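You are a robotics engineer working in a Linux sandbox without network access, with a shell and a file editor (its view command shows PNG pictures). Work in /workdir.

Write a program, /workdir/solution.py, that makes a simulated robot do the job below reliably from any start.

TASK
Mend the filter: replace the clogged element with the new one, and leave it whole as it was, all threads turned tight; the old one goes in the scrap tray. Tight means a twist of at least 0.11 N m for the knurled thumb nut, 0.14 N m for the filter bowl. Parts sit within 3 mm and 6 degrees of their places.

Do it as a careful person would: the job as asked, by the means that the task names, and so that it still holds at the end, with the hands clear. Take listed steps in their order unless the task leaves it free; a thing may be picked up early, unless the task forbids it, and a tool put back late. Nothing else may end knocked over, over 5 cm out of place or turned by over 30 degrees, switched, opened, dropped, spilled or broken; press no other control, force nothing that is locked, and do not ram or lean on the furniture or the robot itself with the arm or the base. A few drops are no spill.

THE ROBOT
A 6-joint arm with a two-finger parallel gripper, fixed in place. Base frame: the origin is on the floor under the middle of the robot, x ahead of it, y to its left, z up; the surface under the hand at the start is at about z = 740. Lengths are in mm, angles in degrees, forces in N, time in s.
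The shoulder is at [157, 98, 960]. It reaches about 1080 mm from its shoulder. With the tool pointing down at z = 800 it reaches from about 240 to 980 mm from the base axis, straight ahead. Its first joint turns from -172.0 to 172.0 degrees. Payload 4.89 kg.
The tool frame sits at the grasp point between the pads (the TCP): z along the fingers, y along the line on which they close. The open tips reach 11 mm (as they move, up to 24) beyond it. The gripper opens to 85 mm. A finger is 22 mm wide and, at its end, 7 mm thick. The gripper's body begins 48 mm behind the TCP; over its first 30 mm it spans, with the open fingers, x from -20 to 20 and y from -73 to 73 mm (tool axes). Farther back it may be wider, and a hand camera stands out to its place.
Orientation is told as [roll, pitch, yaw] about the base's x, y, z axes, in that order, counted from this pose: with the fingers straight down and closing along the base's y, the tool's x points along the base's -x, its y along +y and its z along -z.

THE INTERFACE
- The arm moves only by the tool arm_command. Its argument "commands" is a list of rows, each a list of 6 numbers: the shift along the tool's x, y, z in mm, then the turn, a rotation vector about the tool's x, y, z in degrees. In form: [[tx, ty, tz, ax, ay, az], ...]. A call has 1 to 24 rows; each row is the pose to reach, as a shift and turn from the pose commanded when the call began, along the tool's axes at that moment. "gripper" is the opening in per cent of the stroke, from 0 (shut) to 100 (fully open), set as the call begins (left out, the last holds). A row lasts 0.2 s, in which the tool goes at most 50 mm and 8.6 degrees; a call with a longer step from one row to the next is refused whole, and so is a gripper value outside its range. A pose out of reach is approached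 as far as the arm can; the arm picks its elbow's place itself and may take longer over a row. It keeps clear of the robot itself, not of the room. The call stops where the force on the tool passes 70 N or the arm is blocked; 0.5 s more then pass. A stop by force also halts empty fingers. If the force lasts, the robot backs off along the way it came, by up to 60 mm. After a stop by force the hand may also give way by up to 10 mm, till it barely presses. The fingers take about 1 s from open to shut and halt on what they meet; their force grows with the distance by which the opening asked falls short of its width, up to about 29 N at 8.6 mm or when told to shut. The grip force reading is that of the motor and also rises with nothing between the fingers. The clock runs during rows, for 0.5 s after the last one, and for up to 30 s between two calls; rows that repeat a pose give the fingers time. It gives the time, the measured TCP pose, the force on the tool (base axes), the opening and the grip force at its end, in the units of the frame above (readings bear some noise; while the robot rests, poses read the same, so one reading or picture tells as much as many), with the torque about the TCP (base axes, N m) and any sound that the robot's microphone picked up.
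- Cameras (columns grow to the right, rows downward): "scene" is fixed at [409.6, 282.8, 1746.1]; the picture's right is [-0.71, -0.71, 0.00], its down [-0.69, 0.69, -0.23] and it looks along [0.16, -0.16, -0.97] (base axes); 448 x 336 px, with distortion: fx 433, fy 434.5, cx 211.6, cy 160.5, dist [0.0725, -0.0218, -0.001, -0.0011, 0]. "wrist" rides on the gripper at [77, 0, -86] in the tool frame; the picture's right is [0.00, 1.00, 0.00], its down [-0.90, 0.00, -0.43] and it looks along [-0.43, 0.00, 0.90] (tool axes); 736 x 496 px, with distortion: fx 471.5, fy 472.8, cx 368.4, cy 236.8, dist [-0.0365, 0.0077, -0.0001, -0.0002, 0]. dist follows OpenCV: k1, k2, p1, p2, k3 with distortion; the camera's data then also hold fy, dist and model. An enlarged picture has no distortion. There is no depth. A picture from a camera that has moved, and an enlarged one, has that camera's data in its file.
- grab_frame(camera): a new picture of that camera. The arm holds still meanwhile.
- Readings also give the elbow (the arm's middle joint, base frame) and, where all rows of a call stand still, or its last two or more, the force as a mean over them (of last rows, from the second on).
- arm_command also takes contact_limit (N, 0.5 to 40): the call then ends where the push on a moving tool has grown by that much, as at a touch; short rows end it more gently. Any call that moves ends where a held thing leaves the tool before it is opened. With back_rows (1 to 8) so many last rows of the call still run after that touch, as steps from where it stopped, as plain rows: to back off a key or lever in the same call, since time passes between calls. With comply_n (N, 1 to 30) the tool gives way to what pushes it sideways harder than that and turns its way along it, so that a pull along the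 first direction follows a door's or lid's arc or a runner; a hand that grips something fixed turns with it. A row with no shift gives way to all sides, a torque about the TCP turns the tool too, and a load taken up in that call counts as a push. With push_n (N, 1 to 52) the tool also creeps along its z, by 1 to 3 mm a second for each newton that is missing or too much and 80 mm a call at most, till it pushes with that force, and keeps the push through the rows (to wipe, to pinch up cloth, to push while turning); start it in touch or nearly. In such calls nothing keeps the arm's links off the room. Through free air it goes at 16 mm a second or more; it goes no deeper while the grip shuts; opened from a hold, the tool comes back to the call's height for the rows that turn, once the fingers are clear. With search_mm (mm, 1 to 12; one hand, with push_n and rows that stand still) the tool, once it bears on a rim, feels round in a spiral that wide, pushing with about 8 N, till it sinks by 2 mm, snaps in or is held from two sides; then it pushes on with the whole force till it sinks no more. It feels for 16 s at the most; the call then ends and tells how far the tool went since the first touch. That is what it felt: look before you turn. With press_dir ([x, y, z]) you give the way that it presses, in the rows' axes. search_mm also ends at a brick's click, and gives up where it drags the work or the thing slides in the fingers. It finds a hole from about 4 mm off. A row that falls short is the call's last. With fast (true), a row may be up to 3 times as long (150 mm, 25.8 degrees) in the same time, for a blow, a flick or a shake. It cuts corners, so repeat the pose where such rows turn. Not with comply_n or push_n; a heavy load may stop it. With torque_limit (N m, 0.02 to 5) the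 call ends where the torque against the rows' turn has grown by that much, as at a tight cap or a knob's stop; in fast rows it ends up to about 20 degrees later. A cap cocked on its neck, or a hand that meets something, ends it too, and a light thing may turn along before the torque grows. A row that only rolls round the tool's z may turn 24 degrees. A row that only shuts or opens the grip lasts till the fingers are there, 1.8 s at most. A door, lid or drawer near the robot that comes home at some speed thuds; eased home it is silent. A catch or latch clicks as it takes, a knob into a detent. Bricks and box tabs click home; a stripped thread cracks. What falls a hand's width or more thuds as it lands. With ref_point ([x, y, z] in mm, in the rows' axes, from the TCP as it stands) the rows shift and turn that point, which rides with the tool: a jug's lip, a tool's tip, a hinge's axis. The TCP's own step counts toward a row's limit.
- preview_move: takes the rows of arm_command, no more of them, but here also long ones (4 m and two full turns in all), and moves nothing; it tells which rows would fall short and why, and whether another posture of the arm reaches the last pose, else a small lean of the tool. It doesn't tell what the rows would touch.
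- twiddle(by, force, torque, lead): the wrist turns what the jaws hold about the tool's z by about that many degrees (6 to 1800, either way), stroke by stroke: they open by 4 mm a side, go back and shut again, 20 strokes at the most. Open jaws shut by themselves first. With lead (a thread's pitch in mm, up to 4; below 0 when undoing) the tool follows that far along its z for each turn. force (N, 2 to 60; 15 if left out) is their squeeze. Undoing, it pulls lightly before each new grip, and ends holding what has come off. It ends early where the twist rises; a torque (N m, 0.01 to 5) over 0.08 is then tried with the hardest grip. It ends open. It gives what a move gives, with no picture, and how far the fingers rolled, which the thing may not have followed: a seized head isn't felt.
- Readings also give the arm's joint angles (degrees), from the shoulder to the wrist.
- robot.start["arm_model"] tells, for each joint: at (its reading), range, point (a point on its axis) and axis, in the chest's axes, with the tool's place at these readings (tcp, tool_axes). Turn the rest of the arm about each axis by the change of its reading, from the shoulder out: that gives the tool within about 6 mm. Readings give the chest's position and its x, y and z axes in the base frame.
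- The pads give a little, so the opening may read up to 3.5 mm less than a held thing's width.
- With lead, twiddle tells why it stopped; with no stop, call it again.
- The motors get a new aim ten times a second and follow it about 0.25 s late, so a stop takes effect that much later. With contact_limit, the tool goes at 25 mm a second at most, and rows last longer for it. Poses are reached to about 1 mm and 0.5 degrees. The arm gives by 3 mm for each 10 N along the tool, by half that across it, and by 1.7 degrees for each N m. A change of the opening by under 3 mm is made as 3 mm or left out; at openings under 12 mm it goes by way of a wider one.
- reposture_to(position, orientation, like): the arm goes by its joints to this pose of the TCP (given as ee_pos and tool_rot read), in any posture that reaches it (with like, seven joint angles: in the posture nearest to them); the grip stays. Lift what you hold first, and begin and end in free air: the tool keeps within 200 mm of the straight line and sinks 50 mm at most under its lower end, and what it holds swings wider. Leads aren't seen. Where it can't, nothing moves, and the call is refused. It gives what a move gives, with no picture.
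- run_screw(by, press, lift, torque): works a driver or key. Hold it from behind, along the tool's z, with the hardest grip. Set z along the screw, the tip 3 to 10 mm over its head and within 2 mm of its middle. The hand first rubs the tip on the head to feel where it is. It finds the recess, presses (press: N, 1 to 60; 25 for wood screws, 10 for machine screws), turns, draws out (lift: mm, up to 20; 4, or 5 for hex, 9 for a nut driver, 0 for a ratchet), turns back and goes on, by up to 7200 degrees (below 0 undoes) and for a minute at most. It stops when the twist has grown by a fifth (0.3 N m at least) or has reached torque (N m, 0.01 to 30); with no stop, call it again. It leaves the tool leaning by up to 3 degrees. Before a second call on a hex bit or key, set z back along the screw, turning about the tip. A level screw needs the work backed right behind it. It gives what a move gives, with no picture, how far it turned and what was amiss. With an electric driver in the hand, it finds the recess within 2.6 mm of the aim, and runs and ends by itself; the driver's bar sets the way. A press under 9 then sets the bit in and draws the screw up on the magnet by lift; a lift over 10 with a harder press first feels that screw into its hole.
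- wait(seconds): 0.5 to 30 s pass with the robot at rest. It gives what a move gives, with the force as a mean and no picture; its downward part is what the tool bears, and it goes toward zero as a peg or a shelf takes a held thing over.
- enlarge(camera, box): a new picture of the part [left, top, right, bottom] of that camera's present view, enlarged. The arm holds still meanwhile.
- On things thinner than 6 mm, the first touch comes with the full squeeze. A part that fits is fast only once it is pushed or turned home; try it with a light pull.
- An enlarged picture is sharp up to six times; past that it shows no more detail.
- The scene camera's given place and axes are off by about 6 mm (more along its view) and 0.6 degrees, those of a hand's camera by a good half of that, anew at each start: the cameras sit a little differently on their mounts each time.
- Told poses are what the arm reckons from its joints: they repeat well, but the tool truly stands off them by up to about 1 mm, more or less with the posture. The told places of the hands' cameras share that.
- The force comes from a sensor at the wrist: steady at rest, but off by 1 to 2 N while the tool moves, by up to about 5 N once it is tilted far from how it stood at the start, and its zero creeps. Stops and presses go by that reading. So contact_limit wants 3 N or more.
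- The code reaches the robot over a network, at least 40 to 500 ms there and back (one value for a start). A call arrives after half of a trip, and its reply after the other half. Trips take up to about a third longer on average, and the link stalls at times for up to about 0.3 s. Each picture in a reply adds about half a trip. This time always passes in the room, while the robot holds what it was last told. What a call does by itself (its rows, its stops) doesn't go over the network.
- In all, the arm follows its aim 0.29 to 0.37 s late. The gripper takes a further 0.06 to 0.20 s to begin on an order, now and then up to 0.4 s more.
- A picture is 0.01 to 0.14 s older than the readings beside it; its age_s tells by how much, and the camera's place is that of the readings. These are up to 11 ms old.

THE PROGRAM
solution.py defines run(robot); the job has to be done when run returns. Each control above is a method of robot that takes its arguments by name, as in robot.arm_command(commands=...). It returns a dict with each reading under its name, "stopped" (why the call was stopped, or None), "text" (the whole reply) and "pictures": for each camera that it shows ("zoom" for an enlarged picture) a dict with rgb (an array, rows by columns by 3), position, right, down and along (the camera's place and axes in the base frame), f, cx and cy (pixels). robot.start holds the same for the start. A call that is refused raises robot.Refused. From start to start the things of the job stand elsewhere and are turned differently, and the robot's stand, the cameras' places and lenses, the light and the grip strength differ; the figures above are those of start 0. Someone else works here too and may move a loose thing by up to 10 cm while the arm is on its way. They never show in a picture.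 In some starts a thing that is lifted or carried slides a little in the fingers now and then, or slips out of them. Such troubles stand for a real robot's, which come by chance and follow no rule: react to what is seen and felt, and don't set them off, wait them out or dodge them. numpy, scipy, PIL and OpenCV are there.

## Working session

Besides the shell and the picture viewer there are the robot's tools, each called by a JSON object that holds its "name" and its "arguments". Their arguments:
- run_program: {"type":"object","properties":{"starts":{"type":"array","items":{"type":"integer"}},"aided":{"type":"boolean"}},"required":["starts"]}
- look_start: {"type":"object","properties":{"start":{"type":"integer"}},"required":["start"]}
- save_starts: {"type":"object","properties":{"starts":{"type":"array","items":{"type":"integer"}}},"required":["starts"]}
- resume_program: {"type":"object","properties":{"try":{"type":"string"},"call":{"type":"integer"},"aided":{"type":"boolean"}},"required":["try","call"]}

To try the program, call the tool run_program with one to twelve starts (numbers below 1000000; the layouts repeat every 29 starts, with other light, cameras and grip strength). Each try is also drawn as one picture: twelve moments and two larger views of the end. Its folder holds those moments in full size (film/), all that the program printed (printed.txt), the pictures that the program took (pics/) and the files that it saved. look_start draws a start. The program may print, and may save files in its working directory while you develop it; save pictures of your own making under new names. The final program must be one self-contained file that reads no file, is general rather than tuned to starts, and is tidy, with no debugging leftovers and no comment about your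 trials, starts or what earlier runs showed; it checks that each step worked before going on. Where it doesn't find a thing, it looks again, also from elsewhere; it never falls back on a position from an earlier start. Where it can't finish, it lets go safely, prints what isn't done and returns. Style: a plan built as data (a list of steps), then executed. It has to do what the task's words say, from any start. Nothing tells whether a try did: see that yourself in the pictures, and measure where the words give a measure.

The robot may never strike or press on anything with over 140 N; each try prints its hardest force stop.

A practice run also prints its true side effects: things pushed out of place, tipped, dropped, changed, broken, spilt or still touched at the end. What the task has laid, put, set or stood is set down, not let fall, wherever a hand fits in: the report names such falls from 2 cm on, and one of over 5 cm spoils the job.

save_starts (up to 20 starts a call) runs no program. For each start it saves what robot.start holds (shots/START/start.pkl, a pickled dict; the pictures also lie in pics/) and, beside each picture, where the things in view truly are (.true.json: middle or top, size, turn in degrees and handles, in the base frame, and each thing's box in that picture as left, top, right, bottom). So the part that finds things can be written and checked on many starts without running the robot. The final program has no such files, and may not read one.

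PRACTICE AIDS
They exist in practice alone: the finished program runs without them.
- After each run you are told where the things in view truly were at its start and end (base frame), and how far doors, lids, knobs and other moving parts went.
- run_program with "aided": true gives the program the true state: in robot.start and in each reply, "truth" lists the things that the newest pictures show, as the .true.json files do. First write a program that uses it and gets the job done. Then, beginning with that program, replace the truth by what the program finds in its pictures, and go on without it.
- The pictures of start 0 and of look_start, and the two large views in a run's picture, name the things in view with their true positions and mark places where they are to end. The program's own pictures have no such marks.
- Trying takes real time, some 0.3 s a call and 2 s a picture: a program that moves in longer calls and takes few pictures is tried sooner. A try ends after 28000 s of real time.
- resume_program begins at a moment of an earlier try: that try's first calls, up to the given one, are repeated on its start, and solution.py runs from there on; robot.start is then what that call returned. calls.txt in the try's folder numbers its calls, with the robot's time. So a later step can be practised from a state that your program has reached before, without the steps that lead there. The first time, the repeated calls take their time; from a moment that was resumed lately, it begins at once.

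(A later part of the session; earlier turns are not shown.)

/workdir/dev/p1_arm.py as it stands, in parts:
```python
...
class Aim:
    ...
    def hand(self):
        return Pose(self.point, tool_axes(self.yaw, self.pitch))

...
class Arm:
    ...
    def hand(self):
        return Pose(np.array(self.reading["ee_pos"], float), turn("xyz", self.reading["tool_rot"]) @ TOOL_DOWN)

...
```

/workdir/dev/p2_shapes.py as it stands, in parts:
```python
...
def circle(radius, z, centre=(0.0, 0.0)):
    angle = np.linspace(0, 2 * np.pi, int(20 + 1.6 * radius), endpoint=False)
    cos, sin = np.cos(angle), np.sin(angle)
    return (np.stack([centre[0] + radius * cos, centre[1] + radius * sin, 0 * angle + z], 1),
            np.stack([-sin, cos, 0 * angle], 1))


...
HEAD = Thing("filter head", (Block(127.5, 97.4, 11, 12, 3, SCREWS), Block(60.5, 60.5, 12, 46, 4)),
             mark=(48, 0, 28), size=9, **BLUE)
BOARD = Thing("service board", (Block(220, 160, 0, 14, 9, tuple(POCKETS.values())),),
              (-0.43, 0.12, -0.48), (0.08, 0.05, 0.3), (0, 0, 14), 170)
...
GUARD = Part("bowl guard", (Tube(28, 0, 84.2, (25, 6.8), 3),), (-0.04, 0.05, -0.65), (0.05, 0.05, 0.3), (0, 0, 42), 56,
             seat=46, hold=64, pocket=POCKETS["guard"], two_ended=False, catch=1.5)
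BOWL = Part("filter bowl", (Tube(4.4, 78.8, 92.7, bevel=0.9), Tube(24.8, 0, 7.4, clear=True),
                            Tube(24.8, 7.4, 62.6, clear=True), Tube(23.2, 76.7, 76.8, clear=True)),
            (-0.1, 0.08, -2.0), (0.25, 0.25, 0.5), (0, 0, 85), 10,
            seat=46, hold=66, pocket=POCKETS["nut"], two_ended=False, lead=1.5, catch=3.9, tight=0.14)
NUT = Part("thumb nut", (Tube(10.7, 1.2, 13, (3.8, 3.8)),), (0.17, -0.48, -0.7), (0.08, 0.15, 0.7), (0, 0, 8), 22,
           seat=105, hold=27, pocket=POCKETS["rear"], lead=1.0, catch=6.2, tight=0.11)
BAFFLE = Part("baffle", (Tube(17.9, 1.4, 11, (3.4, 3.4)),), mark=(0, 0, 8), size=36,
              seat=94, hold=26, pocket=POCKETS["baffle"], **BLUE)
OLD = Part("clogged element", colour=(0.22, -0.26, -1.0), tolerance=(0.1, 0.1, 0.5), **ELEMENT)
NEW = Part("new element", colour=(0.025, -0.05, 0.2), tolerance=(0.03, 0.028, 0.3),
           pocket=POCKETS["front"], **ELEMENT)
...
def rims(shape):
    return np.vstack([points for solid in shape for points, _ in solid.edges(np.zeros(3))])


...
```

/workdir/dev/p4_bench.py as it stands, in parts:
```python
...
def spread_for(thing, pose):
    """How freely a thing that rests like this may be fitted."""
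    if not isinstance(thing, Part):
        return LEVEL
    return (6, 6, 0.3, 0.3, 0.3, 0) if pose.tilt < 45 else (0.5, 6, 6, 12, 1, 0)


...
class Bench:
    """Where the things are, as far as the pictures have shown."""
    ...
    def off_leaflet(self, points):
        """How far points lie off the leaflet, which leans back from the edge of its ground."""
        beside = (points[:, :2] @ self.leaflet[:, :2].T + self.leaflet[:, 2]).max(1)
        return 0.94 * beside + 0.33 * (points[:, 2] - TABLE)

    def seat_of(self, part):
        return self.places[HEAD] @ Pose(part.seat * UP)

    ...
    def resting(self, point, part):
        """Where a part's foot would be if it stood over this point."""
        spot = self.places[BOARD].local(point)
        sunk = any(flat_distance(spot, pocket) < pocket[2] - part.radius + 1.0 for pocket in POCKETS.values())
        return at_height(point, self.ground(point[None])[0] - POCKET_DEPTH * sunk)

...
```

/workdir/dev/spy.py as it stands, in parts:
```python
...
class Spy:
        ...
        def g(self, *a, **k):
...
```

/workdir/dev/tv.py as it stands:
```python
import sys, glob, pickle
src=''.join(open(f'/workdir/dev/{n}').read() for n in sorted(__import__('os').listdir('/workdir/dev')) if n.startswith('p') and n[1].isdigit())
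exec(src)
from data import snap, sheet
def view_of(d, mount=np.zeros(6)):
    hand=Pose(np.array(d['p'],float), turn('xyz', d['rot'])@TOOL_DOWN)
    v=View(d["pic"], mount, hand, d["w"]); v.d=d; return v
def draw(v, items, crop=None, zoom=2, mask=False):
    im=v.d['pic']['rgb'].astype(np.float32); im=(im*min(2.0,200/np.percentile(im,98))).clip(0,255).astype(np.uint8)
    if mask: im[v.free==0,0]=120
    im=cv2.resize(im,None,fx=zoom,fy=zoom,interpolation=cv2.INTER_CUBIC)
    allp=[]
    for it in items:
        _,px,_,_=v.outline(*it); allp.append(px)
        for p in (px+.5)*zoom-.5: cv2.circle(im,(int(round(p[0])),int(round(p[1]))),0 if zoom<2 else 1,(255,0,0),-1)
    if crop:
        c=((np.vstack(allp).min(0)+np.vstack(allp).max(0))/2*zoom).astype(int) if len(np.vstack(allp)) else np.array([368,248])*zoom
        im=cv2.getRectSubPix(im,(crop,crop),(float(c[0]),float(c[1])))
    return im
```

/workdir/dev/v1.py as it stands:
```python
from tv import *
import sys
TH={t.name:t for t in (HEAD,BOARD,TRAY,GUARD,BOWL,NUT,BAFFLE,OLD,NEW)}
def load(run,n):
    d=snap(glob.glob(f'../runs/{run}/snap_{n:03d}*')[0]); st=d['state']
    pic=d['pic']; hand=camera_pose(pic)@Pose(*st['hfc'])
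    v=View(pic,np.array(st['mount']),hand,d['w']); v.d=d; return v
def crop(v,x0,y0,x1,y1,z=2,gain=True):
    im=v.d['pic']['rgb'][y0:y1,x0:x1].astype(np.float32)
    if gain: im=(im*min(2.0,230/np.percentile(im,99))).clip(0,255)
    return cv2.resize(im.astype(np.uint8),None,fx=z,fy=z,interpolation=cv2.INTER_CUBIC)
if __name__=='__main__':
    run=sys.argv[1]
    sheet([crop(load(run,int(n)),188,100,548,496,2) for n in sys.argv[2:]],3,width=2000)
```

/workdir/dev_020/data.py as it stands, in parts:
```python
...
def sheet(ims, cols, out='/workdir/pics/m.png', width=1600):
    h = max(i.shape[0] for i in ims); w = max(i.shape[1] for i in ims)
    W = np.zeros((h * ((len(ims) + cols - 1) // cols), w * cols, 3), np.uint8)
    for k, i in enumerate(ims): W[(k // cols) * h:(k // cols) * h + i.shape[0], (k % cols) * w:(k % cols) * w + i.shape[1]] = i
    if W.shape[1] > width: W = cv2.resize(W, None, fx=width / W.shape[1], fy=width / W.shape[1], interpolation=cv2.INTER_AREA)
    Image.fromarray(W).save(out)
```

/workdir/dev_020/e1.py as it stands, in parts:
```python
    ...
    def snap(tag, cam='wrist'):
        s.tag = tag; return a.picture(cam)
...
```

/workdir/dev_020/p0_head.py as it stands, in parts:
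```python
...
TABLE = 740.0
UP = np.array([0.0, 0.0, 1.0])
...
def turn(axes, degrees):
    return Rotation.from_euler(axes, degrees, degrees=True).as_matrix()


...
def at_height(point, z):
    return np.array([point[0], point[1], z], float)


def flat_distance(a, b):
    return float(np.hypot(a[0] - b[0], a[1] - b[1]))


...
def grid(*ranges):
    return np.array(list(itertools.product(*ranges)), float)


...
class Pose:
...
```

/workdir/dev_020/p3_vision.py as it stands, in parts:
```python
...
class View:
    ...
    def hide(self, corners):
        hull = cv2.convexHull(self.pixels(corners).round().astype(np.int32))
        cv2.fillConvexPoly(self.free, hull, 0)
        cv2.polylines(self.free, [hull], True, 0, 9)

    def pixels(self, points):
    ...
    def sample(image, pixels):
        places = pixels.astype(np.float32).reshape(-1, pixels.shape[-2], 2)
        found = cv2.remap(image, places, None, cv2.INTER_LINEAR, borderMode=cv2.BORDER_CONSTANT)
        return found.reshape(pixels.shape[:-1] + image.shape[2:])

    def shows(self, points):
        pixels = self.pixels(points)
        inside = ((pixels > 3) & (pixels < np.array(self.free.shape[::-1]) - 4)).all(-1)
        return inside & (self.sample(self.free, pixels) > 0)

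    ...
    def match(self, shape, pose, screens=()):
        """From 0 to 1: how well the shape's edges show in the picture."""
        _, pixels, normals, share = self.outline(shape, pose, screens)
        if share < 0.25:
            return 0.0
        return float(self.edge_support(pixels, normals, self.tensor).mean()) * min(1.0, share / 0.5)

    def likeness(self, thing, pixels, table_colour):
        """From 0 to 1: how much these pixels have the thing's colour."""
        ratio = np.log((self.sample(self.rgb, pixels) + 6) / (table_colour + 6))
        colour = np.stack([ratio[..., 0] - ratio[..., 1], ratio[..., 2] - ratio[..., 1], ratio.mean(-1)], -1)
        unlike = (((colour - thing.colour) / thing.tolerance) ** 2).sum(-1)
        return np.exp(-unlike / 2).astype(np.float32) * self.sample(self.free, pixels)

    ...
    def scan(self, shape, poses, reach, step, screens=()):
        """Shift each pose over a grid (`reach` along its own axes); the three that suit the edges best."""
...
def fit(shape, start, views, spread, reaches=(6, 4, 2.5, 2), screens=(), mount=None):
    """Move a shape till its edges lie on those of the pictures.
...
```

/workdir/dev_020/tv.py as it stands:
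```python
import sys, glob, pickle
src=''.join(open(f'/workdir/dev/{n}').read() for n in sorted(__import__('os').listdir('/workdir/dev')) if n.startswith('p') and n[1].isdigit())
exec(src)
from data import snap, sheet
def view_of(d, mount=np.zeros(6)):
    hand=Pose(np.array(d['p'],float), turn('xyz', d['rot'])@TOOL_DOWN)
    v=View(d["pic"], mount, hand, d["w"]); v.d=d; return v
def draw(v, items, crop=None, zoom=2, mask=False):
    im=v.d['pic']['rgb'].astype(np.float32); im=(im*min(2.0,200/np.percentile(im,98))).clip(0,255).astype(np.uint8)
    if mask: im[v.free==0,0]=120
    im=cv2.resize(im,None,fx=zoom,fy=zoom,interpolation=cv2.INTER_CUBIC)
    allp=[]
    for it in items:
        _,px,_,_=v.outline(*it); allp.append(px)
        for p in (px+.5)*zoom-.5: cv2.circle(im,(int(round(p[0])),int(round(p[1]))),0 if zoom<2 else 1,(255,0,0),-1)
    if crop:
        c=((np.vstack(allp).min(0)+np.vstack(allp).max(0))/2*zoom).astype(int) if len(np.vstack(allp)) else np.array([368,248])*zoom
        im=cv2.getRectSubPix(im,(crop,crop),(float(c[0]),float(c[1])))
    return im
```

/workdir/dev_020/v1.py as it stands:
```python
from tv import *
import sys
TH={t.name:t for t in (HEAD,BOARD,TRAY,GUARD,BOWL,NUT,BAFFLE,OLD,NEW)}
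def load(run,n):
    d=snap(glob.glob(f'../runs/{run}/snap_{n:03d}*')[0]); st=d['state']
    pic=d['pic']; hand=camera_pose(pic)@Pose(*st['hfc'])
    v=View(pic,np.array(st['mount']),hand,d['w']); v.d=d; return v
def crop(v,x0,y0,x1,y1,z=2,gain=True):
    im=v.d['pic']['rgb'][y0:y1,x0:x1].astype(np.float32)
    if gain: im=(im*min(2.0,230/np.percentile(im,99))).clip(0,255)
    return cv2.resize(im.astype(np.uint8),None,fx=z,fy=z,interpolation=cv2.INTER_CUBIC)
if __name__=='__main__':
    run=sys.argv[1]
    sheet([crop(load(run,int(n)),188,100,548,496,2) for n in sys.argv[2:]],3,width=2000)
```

```bash
cd /workdir/dev; cat > t11.py <<'E'
from v1 import *
ims=[]
for run,n in (('022_start10',16),('022_start10',18),('022_start4',20),('022_start12',163),('022_start14',18),('022_start24',200),('022_start24',207),('022_start24',215)):
    v=load(run,n); st=v.d['state']; T=np.array(v.d['T']['new element']['centre'],float)
    px=v.pixels(np.array([T+[11.5,0,19],T+[-11.5,0,19],T+[-14,0,0],T+[-14,0,10],T+[-14,0,-10]]))
    ratio=np.log((v.sample(v.rgb,px)[...]+6)/(st['white']+6))
    print(run,n,np.round(st['white']),np.round(np.stack([ratio[:,0]-ratio[:,1],ratio[:,2]-ratio[:,1],ratio.mean(1)],1),2).tolist(), round(v.match(NEW.shape,Pose(T-19*UP)),2))
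    ims.append(v.d['pic']['rgb'].copy())
sheet(ims,3,width=1800)
E
python t11.py
```

```text
022_start10 16 [179. 176. 172.] [[0.029999999329447746, -0.05999999865889549, 0.11999999731779099], [-0.0, -0.019999999552965164, -0.15000000596046448], [-0.029999999329447746, 0.0, -0.5099999904632568], [-0.03999999910593033, -0.009999999776482582, -0.4699999988079071], [-0.03999999910593033, -0.009999999776482582, -0.75]] 0.96
022_start10 18 [179. 176. 172.] [[0.019999999552965164, -0.05999999865889549, -0.05999999865889549], [-0.029999999329447746, -0.009999999776482582, -0.3400000035762787], [-0.029999999329447746, -0.009999999776482582, -0.44999998807907104], [-0.03999999910593033, -0.009999999776482582, -0.38999998569488525], [-0.03999999910593033, -0.009999999776482582, -0.5600000023841858]] 0.9
022_start4 20 [144. 149. 149.] [[0.0, -0.05000000074505806, -0.3499999940395355], [-0.009999999776482582, -0.029999999329447746, -0.36000001430511475], [-0.05000000074505806, 0.019999999552965164, -0.6399999856948853], [-0.05999999865889549, 0.0, -0.6200000047683716], [-0.07000000029802322, 0.019999999552965164, -0.699999988079071]] 0.89
022_start12 163 [139. 143. 147.] [[0.009999999776482582, -0.019999999552965164, -0.3799999952316284], [0.009999999776482582, -0.019999999552965164, -0.20999999344348907], [-0.05999999865889549, 0.009999999776482582, -0.6200000047683716], [-0.05000000074505806, 0.0, -0.5400000214576721], [-0.07000000029802322, 0.03999999910593033, -0.7599999904632568]] 0.65
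022_start14 18 [133. 138. 151.] [[0.019999999552965164, -0.05000000074505806, -0.20000000298023224], [0.019999999552965164, -0.03999999910593033, -0.28999999165534973], [-0.019999999552965164, -0.03999999910593033, -0.44999998807907104], [-0.019999999552965164, -0.03999999910593033, -0.41999998688697815], [-0.019999999552965164, -0.019999999552965164, -0.5099999904632568]] 0.79
022_start24 200 [143. 156. 164.] [[-0.009999999776482582, -0.029999999329447746, -0.3199999928474426], [-0.019999999552965164, -0.009999999776482582, -0.12999999523162842], [-0.029999999329447746, -0.009999999776482582, -0.5400000214576721], [-0.029999999329447746, -0.009999999776482582, -0.5199999809265137], [-0.019999999552965164, -0.009999999776482582, -0.6800000071525574]] 0.78
022_start24 207 [143. 156. 164.] [[-0.03999999910593033, 0.019999999552965164, -0.07000000029802322], [0.019999999552965164, -0.03999999910593033, 0.3799999952316284], [-0.019999999552965164, -0.019999999552965164, -0.3700000047683716], [-0.029999999329447746, -0.019999999552965164, -0.3400000035762787], [-0.019999999552965164, -0.019999999552965164, -0.49000000953674316]] 0.84
022_start24 215 [143. 156. 164.] [[0.029999999329447746, -0.05000000074505806, 0.4300000071525574], [0.029999999329447746, -0.05000000074505806, 0.4300000071525574], [-0.019999999552965164, -0.009999999776482582, 0.009999999776482582], [0.019999999552965164, -0.03999999910593033, 0.3499999940395355], [-0.019999999552965164, -0.0, 0.009999999776482582]] 0.81
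```

View /workdir/pics/m.png

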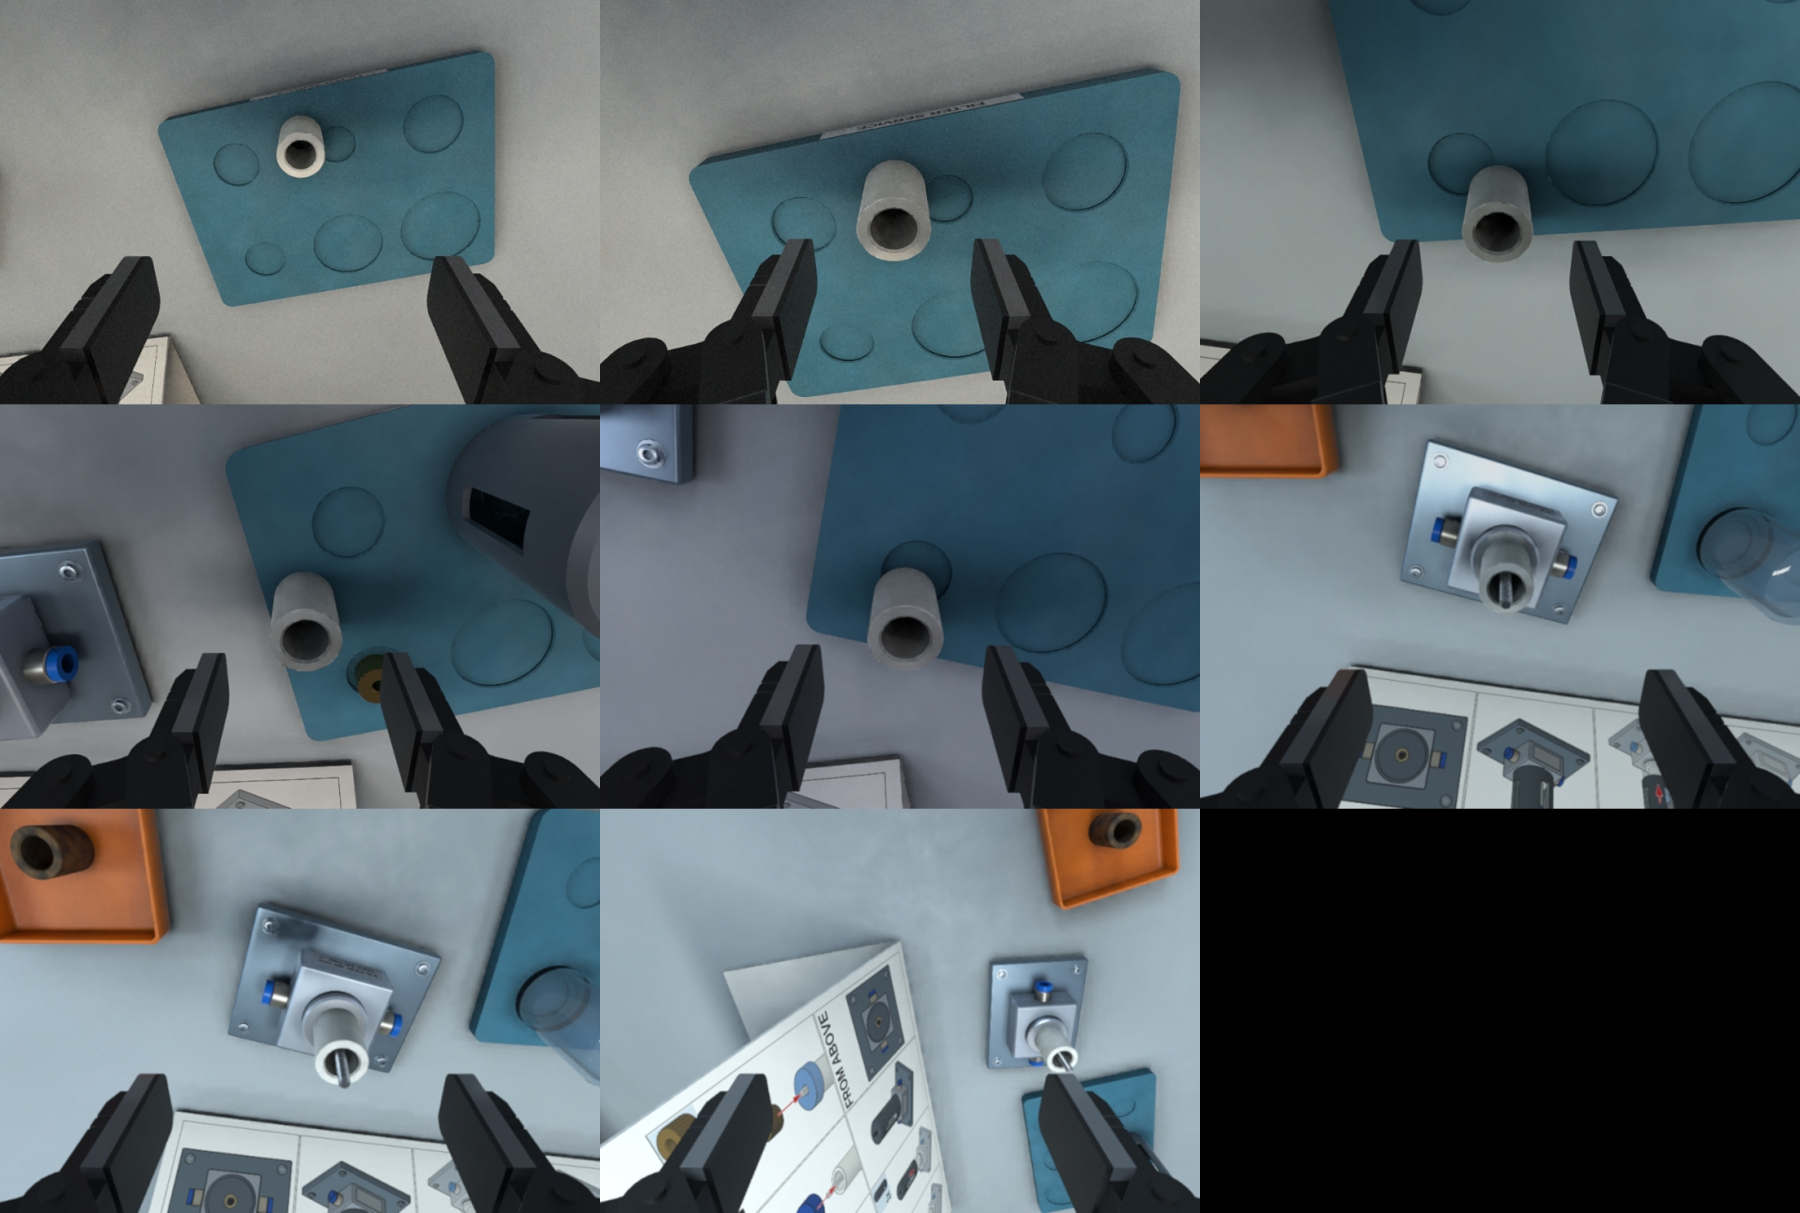

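```bash
cd /workdir/dev; python - <<'E'
import glob,pickle
seen=set()
for r in sorted(glob.glob('../runs/02[012]_*')):
    f=sorted(glob.glob(r+'/snap_*'))[-1]; d=pickle.load(open(f,'rb')); t=d['T'].get('air filter leaflet')
    print(r[8:], d['T']['filter head']['centre'], t and {k:t[k] for k in t if k not in('name','box')})
E
cat > t12.py <<'E'
from v1 import *
ims=[]
for run in ('022_start24','022_start4','022_start14','022_start10','022_start17','022_start19'):
  for n in (3,5):
    f=sorted(glob.glob(f'../runs/{run}/snap_*survey*'))[n==5]; v=view_of(snap(f))
    st=snap(sorted(glob.glob(f'../runs/{run}/snap_*measure*'))[0])['state']
    b=Bench(); b.leaflet=st['leaflet']
    im=v.d['pic']['rgb'].copy(); g=grid(np.arange(300,1500,8),np.arange(-500,900,8),(TABLE,)); g=g[b.off_leaflet(g)<0]
    for p in v.pixels(g): cv2.circle(im,(int(p[0]),int(p[1])),1,(255,0,0),-1)
    ims.append(im)
sheet(ims,4,width=2000)
E
python t12.py
```

```text
020_start13 [760.0, 70.0, 796.0] {'centre': [981.0, 114.0, 873.0], 'size': [420.0, 193.0, 265.0], 'yaw': -92.0, 'tilt': 0, 'foot_top_z': [740.0, 1005.0]}
020_start15 [698.0, 206.0, 796.0] {'centre': [919.0, 351.0, 873.0], 'size': [420.0, 193.0, 265.0], 'yaw': -90.0, 'tilt': 0, 'foot_top_z': [740.0, 1005.0]}
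020_start3 [880.0, 155.0, 796.0] {'centre': [1103.0, 218.0, 873.0], 'size': [420.0, 193.0, 265.0], 'yaw': -101.0, 'tilt': 0, 'foot_top_z': [740.0, 1005.0]}
021_start10 [765.0, 271.0, 796.0] {'centre': [1040.0, 266.0, 873.0], 'size': [420.0, 193.0, 265.0], 'yaw': -80.0, 'tilt': 0, 'foot_top_z': [740.0, 1005.0]}
021_start13 [760.0, 69.0, 796.0] {'centre': [980.0, 114.0, 873.0], 'size': [420.0, 193.0, 265.0], 'yaw': -91.0, 'tilt': 0, 'foot_top_z': [740.0, 1005.0]}
021_start3 [880.0, 154.0, 796.0] {'centre': [1103.0, 218.0, 873.0], 'size': [420.0, 193.0, 265.0], 'yaw': -101.0, 'tilt': 0, 'foot_top_z': [740.0, 1005.0]}
022_start1 [706.0, 168.0, 796.0] {'centre': [995.0, 186.0, 873.0], 'size': [420.0, 193.0, 265.0], 'yaw': -91.0, 'tilt': 0, 'foot_top_z': [740.0, 1005.0]}
022_start10 [764.0, 271.0, 796.0] {'centre': [1040.0, 266.0, 873.0], 'size': [420.0, 193.0, 265.0], 'yaw': -80.0, 'tilt': 0, 'foot_top_z': [740.0, 1005.0]}
022_start12 [706.0, 353.0, 796.0] {'centre': [902.0, 335.0, 873.0], 'size': [420.0, 193.0, 265.0], 'yaw': -87.0, 'tilt': 0, 'foot_top_z': [740.0, 1005.0]}
022_start14 [548.0, 214.0, 796.0] {'centre': [898.0, 165.0, 873.0], 'size': [420.0, 193.0, 265.0], 'yaw': -81.0, 'tilt': 0, 'foot_top_z': [740.0, 1005.0]}
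022_start16 [732.0, 244.0, 796.0] {'centre': [938.0, 275.0, 873.0], 'size': [420.0, 193.0, 265.0], 'yaw': -82.0, 'tilt': 0, 'foot_top_z': [740.0, 1005.0]}
022_start17 [653.0, 126.0, 796.0] {'centre': [952.0, 120.0, 873.0], 'size': [420.0, 193.0, 265.0], 'yaw': -102.0, 'tilt': 0, 'foot_top_z': [740.0, 1005.0]}
022_start19 [829.0, 191.0, 796.0] {'centre': [1041.0, 229.0, 873.0], 'size': [420.0, 193.0, 265.0], 'yaw': -98.0, 'tilt': 0, 'foot_top_z': [740.0, 1005.0]}
022_start21 [690.0, 236.0, 796.0] {'centre': [1011.0, 239.0, 873.0], 'size': [420.0, 193.0, 265.0], 'yaw': -104.0, 'tilt': 0, 'foot_top_z': [740.0, 1005.0]}
022_start24 [812.0, 264.0, 796.0] {'centre': [1054.0, 329.0, 873.0], 'size': [420.0, 193.0, 265.0], 'yaw': -99.0, 'tilt': 0, 'foot_top_z': [740.0, 1005.0]}
022_start4 [754.0, 212.0, 796.0] {'centre': [1030.0, 169.0, 873.0], 'size': [420.0, 193.0, 265.0], 'yaw': -99.0, 'tilt': 0, 'foot_top_z': [740.0, 1005.0]}
022_start5 [666.0, 209.0, 796.0] {'centre': [970.0, 293.0, 873.0], 'size': [420.0, 193.0, 265.0], 'yaw': -96.0, 'tilt': 0, 'foot_top_z': [740.0, 1005.0]}
022_start9 [664.0, 224.0, 796.0] {'centre': [966.0, 253.0, 873.0], 'size': [420.0, 193.0, 265.0], 'yaw': -99.0, 'tilt': 0, 'foot_top_z': [740.0, 1005.0]}
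```

View /workdir/pics/m.png

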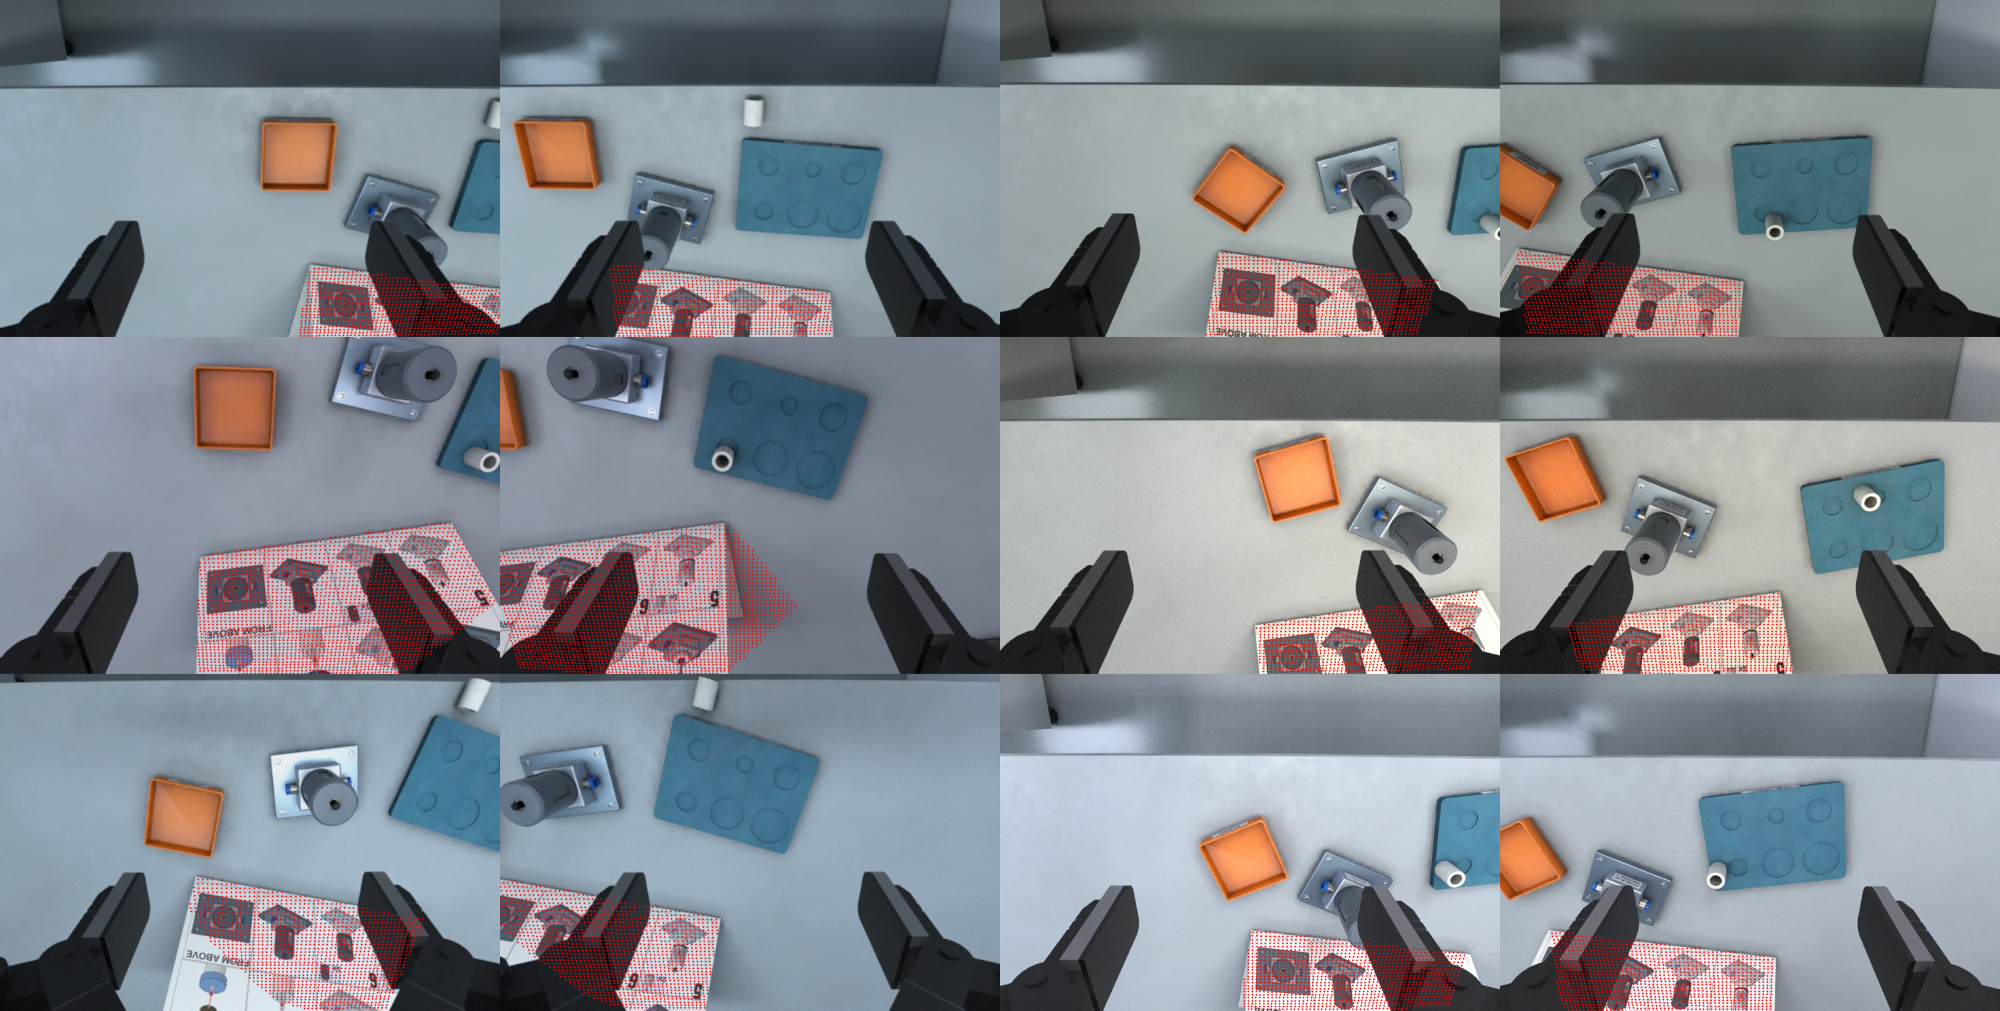

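```bash
cd /workdir/dev; nproc; cat > t13.py <<'E'
from v1 import *
from multiprocessing import Pool
NAMES={'bowl guard':GUARD,'filter bowl':BOWL,'knurled thumb nut':NUT,'baffle disc':BAFFLE,'clogged element':OLD,'new element':NEW}
def bench_of(v):
    st=v.d['state']; b=Bench(); b.table_colour=st['white']; b.leaflet=st['leaflet']; b.places={TH[n]:Pose(*p) for n,p in st['places'].items()}; b.fitted=[TH[n] for n in st['fitted']]; return b
def parts(b,thing,pose,view):
    rim = view.pixels(pose(rims(thing.shape[:1]))); rim = cv2.convexHull(rim.astype(np.float32))[:, 0]; middle = (rim.min(0) + rim.max(0)) / 2
    i,o=(view.likeness(thing, middle + s * (rim - middle), b.table_colour).mean() for s in (0.8,1.5))
    px=middle+0.8*(rim-middle); ratio=np.log((view.sample(view.rgb,px)+6)/(b.table_colour+6))
    col=np.median(np.stack([ratio[:,0]-ratio[:,1],ratio[:,2]-ratio[:,1],ratio.mean(1)],1),0)
    return view.match(thing.shape,pose),i,o,*col
def best(b,thing,guess,v):
    st=guess.tilt<45
    fs=[fit(thing.shape,s,[v],spread_for(thing,s)) for s in v.scan(thing.shape,[guess],(5,5,0) if st else (0,5,5),1)]
    return max(fs,key=lambda p:v.match(thing.shape,p)) if fs else None
def one(f):
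    run=f.split('/')[2]; n=int(f.split('snap_')[1][:3]); d=snap(f)
    if not d['state'] or d['state']['white'] is None or 'measure' in f: return []
    v=load(run,n); b=bench_of(v); st=d['state']; out=[]
    if st['held']: v.hide((v.hand@Pose(*st['grasp']))(rims(TH[st['held']].shape)))
    if HEAD not in b.places: return []
    for name,p in NAMES.items():
        t=d['T'].get(name)
        if not t or st['held']==p.name: continue
        c=np.array(t['centre'],float); onf=flat_distance(c,b.places[HEAD].origin)<5
        cases=[]
        if any(x['name']==name for x in d['truth'] or []):
            if t['tilt'] in (0,180) and (not onf or (b.fitted and b.fitted[-1] is p)): cases.append(('on' if onf else 'loose',Pose(c-p.middle)))
            if t['tilt']==90 and p.two_ended:
                ax=turn('yz',[90,t['yaw']+90]); cases.append(('lying',Pose(c-ax@p.middle,ax)))
        order=[NEW if OLD not in b.fitted else OLD,BAFFLE,NUT,BOWL,GUARD]
        if not onf and len(b.fitted)<5 and order[len(b.fitted)] is p: cases.append(('abs-on',b.seat_of(p)))
        if BOARD in b.places and p.pocket and n%3==0:
            s=b.resting(b.places[BOARD](at_height(p.pocket,0)),p)
            if all(flat_distance(s,x['centre'])>30 for k,x in d['T'].items() if k in NAMES): cases.append(('abs-pocket',Pose(s)))
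        for kind,g in cases:
            if v.shows(g(rims(p.shape))).mean()<0.7: continue
            q=best(b,p,g,v)
            if q is not None: out.append((p.name,kind,run,n,*parts(b,p,q,v)))
    return out
if __name__=='__main__':
    fs=sorted(glob.glob('../runs/02[12]_*/snap_*'))
    with Pool(4) as P: R=sum(P.map(one,fs,8),[])
    pickle.dump(R,open('stats.pkl','wb'))
    for name in sorted({r[0] for r in R}):
        for kind in ('loose','lying','on','abs-on','abs-pocket'):
            A=np.array([r[4:] for r in R if r[0]==name and r[1]==kind])
            if len(A): print(f'{name:16s}{kind:11s}{len(A):4d}',*[f'{l} '+' '.join(f'{x:.2f}' for x in np.percentile(a,[0,5,50,95,100]))+' |' for l,a in (('m',A[:,0]),('c',A[:,1]-A[:,2]))], 'rg',np.percentile(A[:,3],[2,98]).round(2),'bg',np.percentile(A[:,4],[2,98]).round(2),'L',np.percentile(A[:,5],[2,98]).round(2))
E
OMP_NUM_THREADS=1 timeout 550 python t13.py
```

```text
2
baffle          loose        84 m 0.25 0.30 0.94 0.97 0.98 | c 0.12 0.34 0.73 0.96 0.97 | rg [-0.86 -0.05] bg [0.07 0.63] L [-1.14 -0.45]
baffle          on           30 m 0.79 0.80 0.84 0.87 0.88 | c 0.55 0.55 0.83 0.91 0.92 | rg [-0.81 -0.58] bg [0.56 0.63] L [-0.97 -0.46]
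baffle          abs-on       24 m 0.25 0.27 0.35 0.45 0.46 | c -0.02 -0.02 -0.00 0.03 0.05 | rg [-0.02  0.15] bg [-0.11  0.02] L [-0.75  0.09]
baffle          abs-pocket   69 m 0.11 0.27 0.40 0.49 0.60 | c -0.00 -0.00 0.00 0.00 0.00 | rg [-0.46 -0.14] bg [0.09 0.14] L [-0.85 -0.39]
bowl guard      loose       198 m 0.64 0.70 0.80 0.89 0.96 | c 0.10 0.12 0.30 0.57 0.86 | rg [-0.07 -0.03] bg [0.04 0.08] L [-1.09 -0.32]
bowl guard      on           23 m 0.69 0.70 0.78 0.82 0.86 | c 0.41 0.44 0.69 0.82 0.84 | rg [-0.08 -0.04] bg [0.06 0.08] L [-0.88 -0.59]
bowl guard      abs-on       27 m 0.24 0.30 0.34 0.41 0.55 | c -0.09 0.02 0.21 0.29 0.32 | rg [-0.09 -0.04] bg [0.02 0.07] L [-0.33  0.05]
bowl guard      abs-pocket   33 m 0.09 0.13 0.15 0.24 0.25 | c -0.14 -0.09 0.01 0.03 0.03 | rg [-0.04 -0.  ] bg [-0.    0.03] L [-0.6  0.1]
clogged element loose        90 m 0.91 0.93 0.95 0.96 0.98 | c 0.05 0.11 0.38 0.55 0.60 | rg [0.21 0.29] bg [-0.31 -0.22] L [-1.58 -0.87]
clogged element on           12 m 0.82 0.83 0.87 0.89 0.89 | c 0.49 0.51 0.69 0.73 0.73 | rg [0.16 0.22] bg [-0.25 -0.19] L [-1.3 -0.9]
filter bowl     loose        90 m 0.55 0.60 0.67 0.74 0.77 | c 0.13 0.31 0.57 0.77 0.82 | rg [-0.16  0.01] bg [0.03 0.1 ] L [-1.98 -1.15]
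filter bowl     on           27 m 0.53 0.54 0.62 0.66 0.78 | c 0.14 0.58 0.74 0.82 0.84 | rg [-0.04  0.02] bg [-0.05  0.06] L [-2.08 -1.23]
filter bowl     abs-on       22 m 0.24 0.26 0.31 0.36 0.36 | c -0.07 -0.07 -0.02 0.04 0.05 | rg [-0.02  0.21] bg [-0.52 -0.01] L [-1.33  0.09]
filter bowl     abs-pocket   18 m 0.04 0.04 0.06 0.12 0.13 | c -0.05 -0.01 -0.00 0.00 0.00 | rg [-0.48 -0.04] bg [0.01 0.14] L [-0.72 -0.09]
new element     loose       254 m 0.78 0.90 0.97 0.98 0.99 | c -0.03 -0.00 0.33 0.67 0.87 | rg [-0.02  0.04] bg [-0.06 -0.  ] L [-0.49  0.37]
new element     lying        14 m 0.67 0.68 0.84 0.89 0.89 | c 0.30 0.30 0.64 0.85 0.86 | rg [0.01 0.04] bg [-0.06 -0.04] L [-0.58  0.24]
new element     on           22 m 0.56 0.57 0.76 0.86 0.86 | c 0.03 0.15 0.41 0.64 0.66 | rg [-0.02  0.04] bg [-0.05 -0.02] L [-0.29  0.05]
new element     abs-on       21 m 0.22 0.24 0.30 0.38 0.39 | c -0.11 -0.05 0.02 0.10 0.14 | rg [-0.02  0.03] bg [-0.01  0.01] L [-1.99  0.02]
new element     abs-pocket   34 m 0.11 0.15 0.24 0.52 0.55 | c -0.04 -0.01 -0.00 0.00 0.00 | rg [-0.46 -0.12] bg [0.08 0.14] L [-0.87 -0.37]
thumb nut       loose       119 m 0.70 0.76 0.92 0.95 0.96 | c 0.18 0.27 0.42 0.62 0.79 | rg [-0.01  0.24] bg [-0.53 -0.34] L [-1.47 -0.  ]
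thumb nut       on           23 m 0.76 0.77 0.82 0.85 0.93 | c 0.17 0.34 0.42 0.47 0.50 | rg [0.11 0.21] bg [-0.53 -0.24] L [-1.36 -1.04]
thumb nut       abs-on       25 m 0.26 0.27 0.32 0.38 0.39 | c -0.01 -0.01 -0.00 -0.00 -0.00 | rg [-0.84 -0.6 ] bg [0.56 0.64] L [-0.99 -0.43]
thumb nut       abs-pocket   53 m 0.15 0.17 0.27 0.34 0.36 | c -0.00 -0.00 0.00 0.00 0.00 | rg [-0.48 -0.4 ] bg [0.11 0.14] L [-0.85 -0.33]
```

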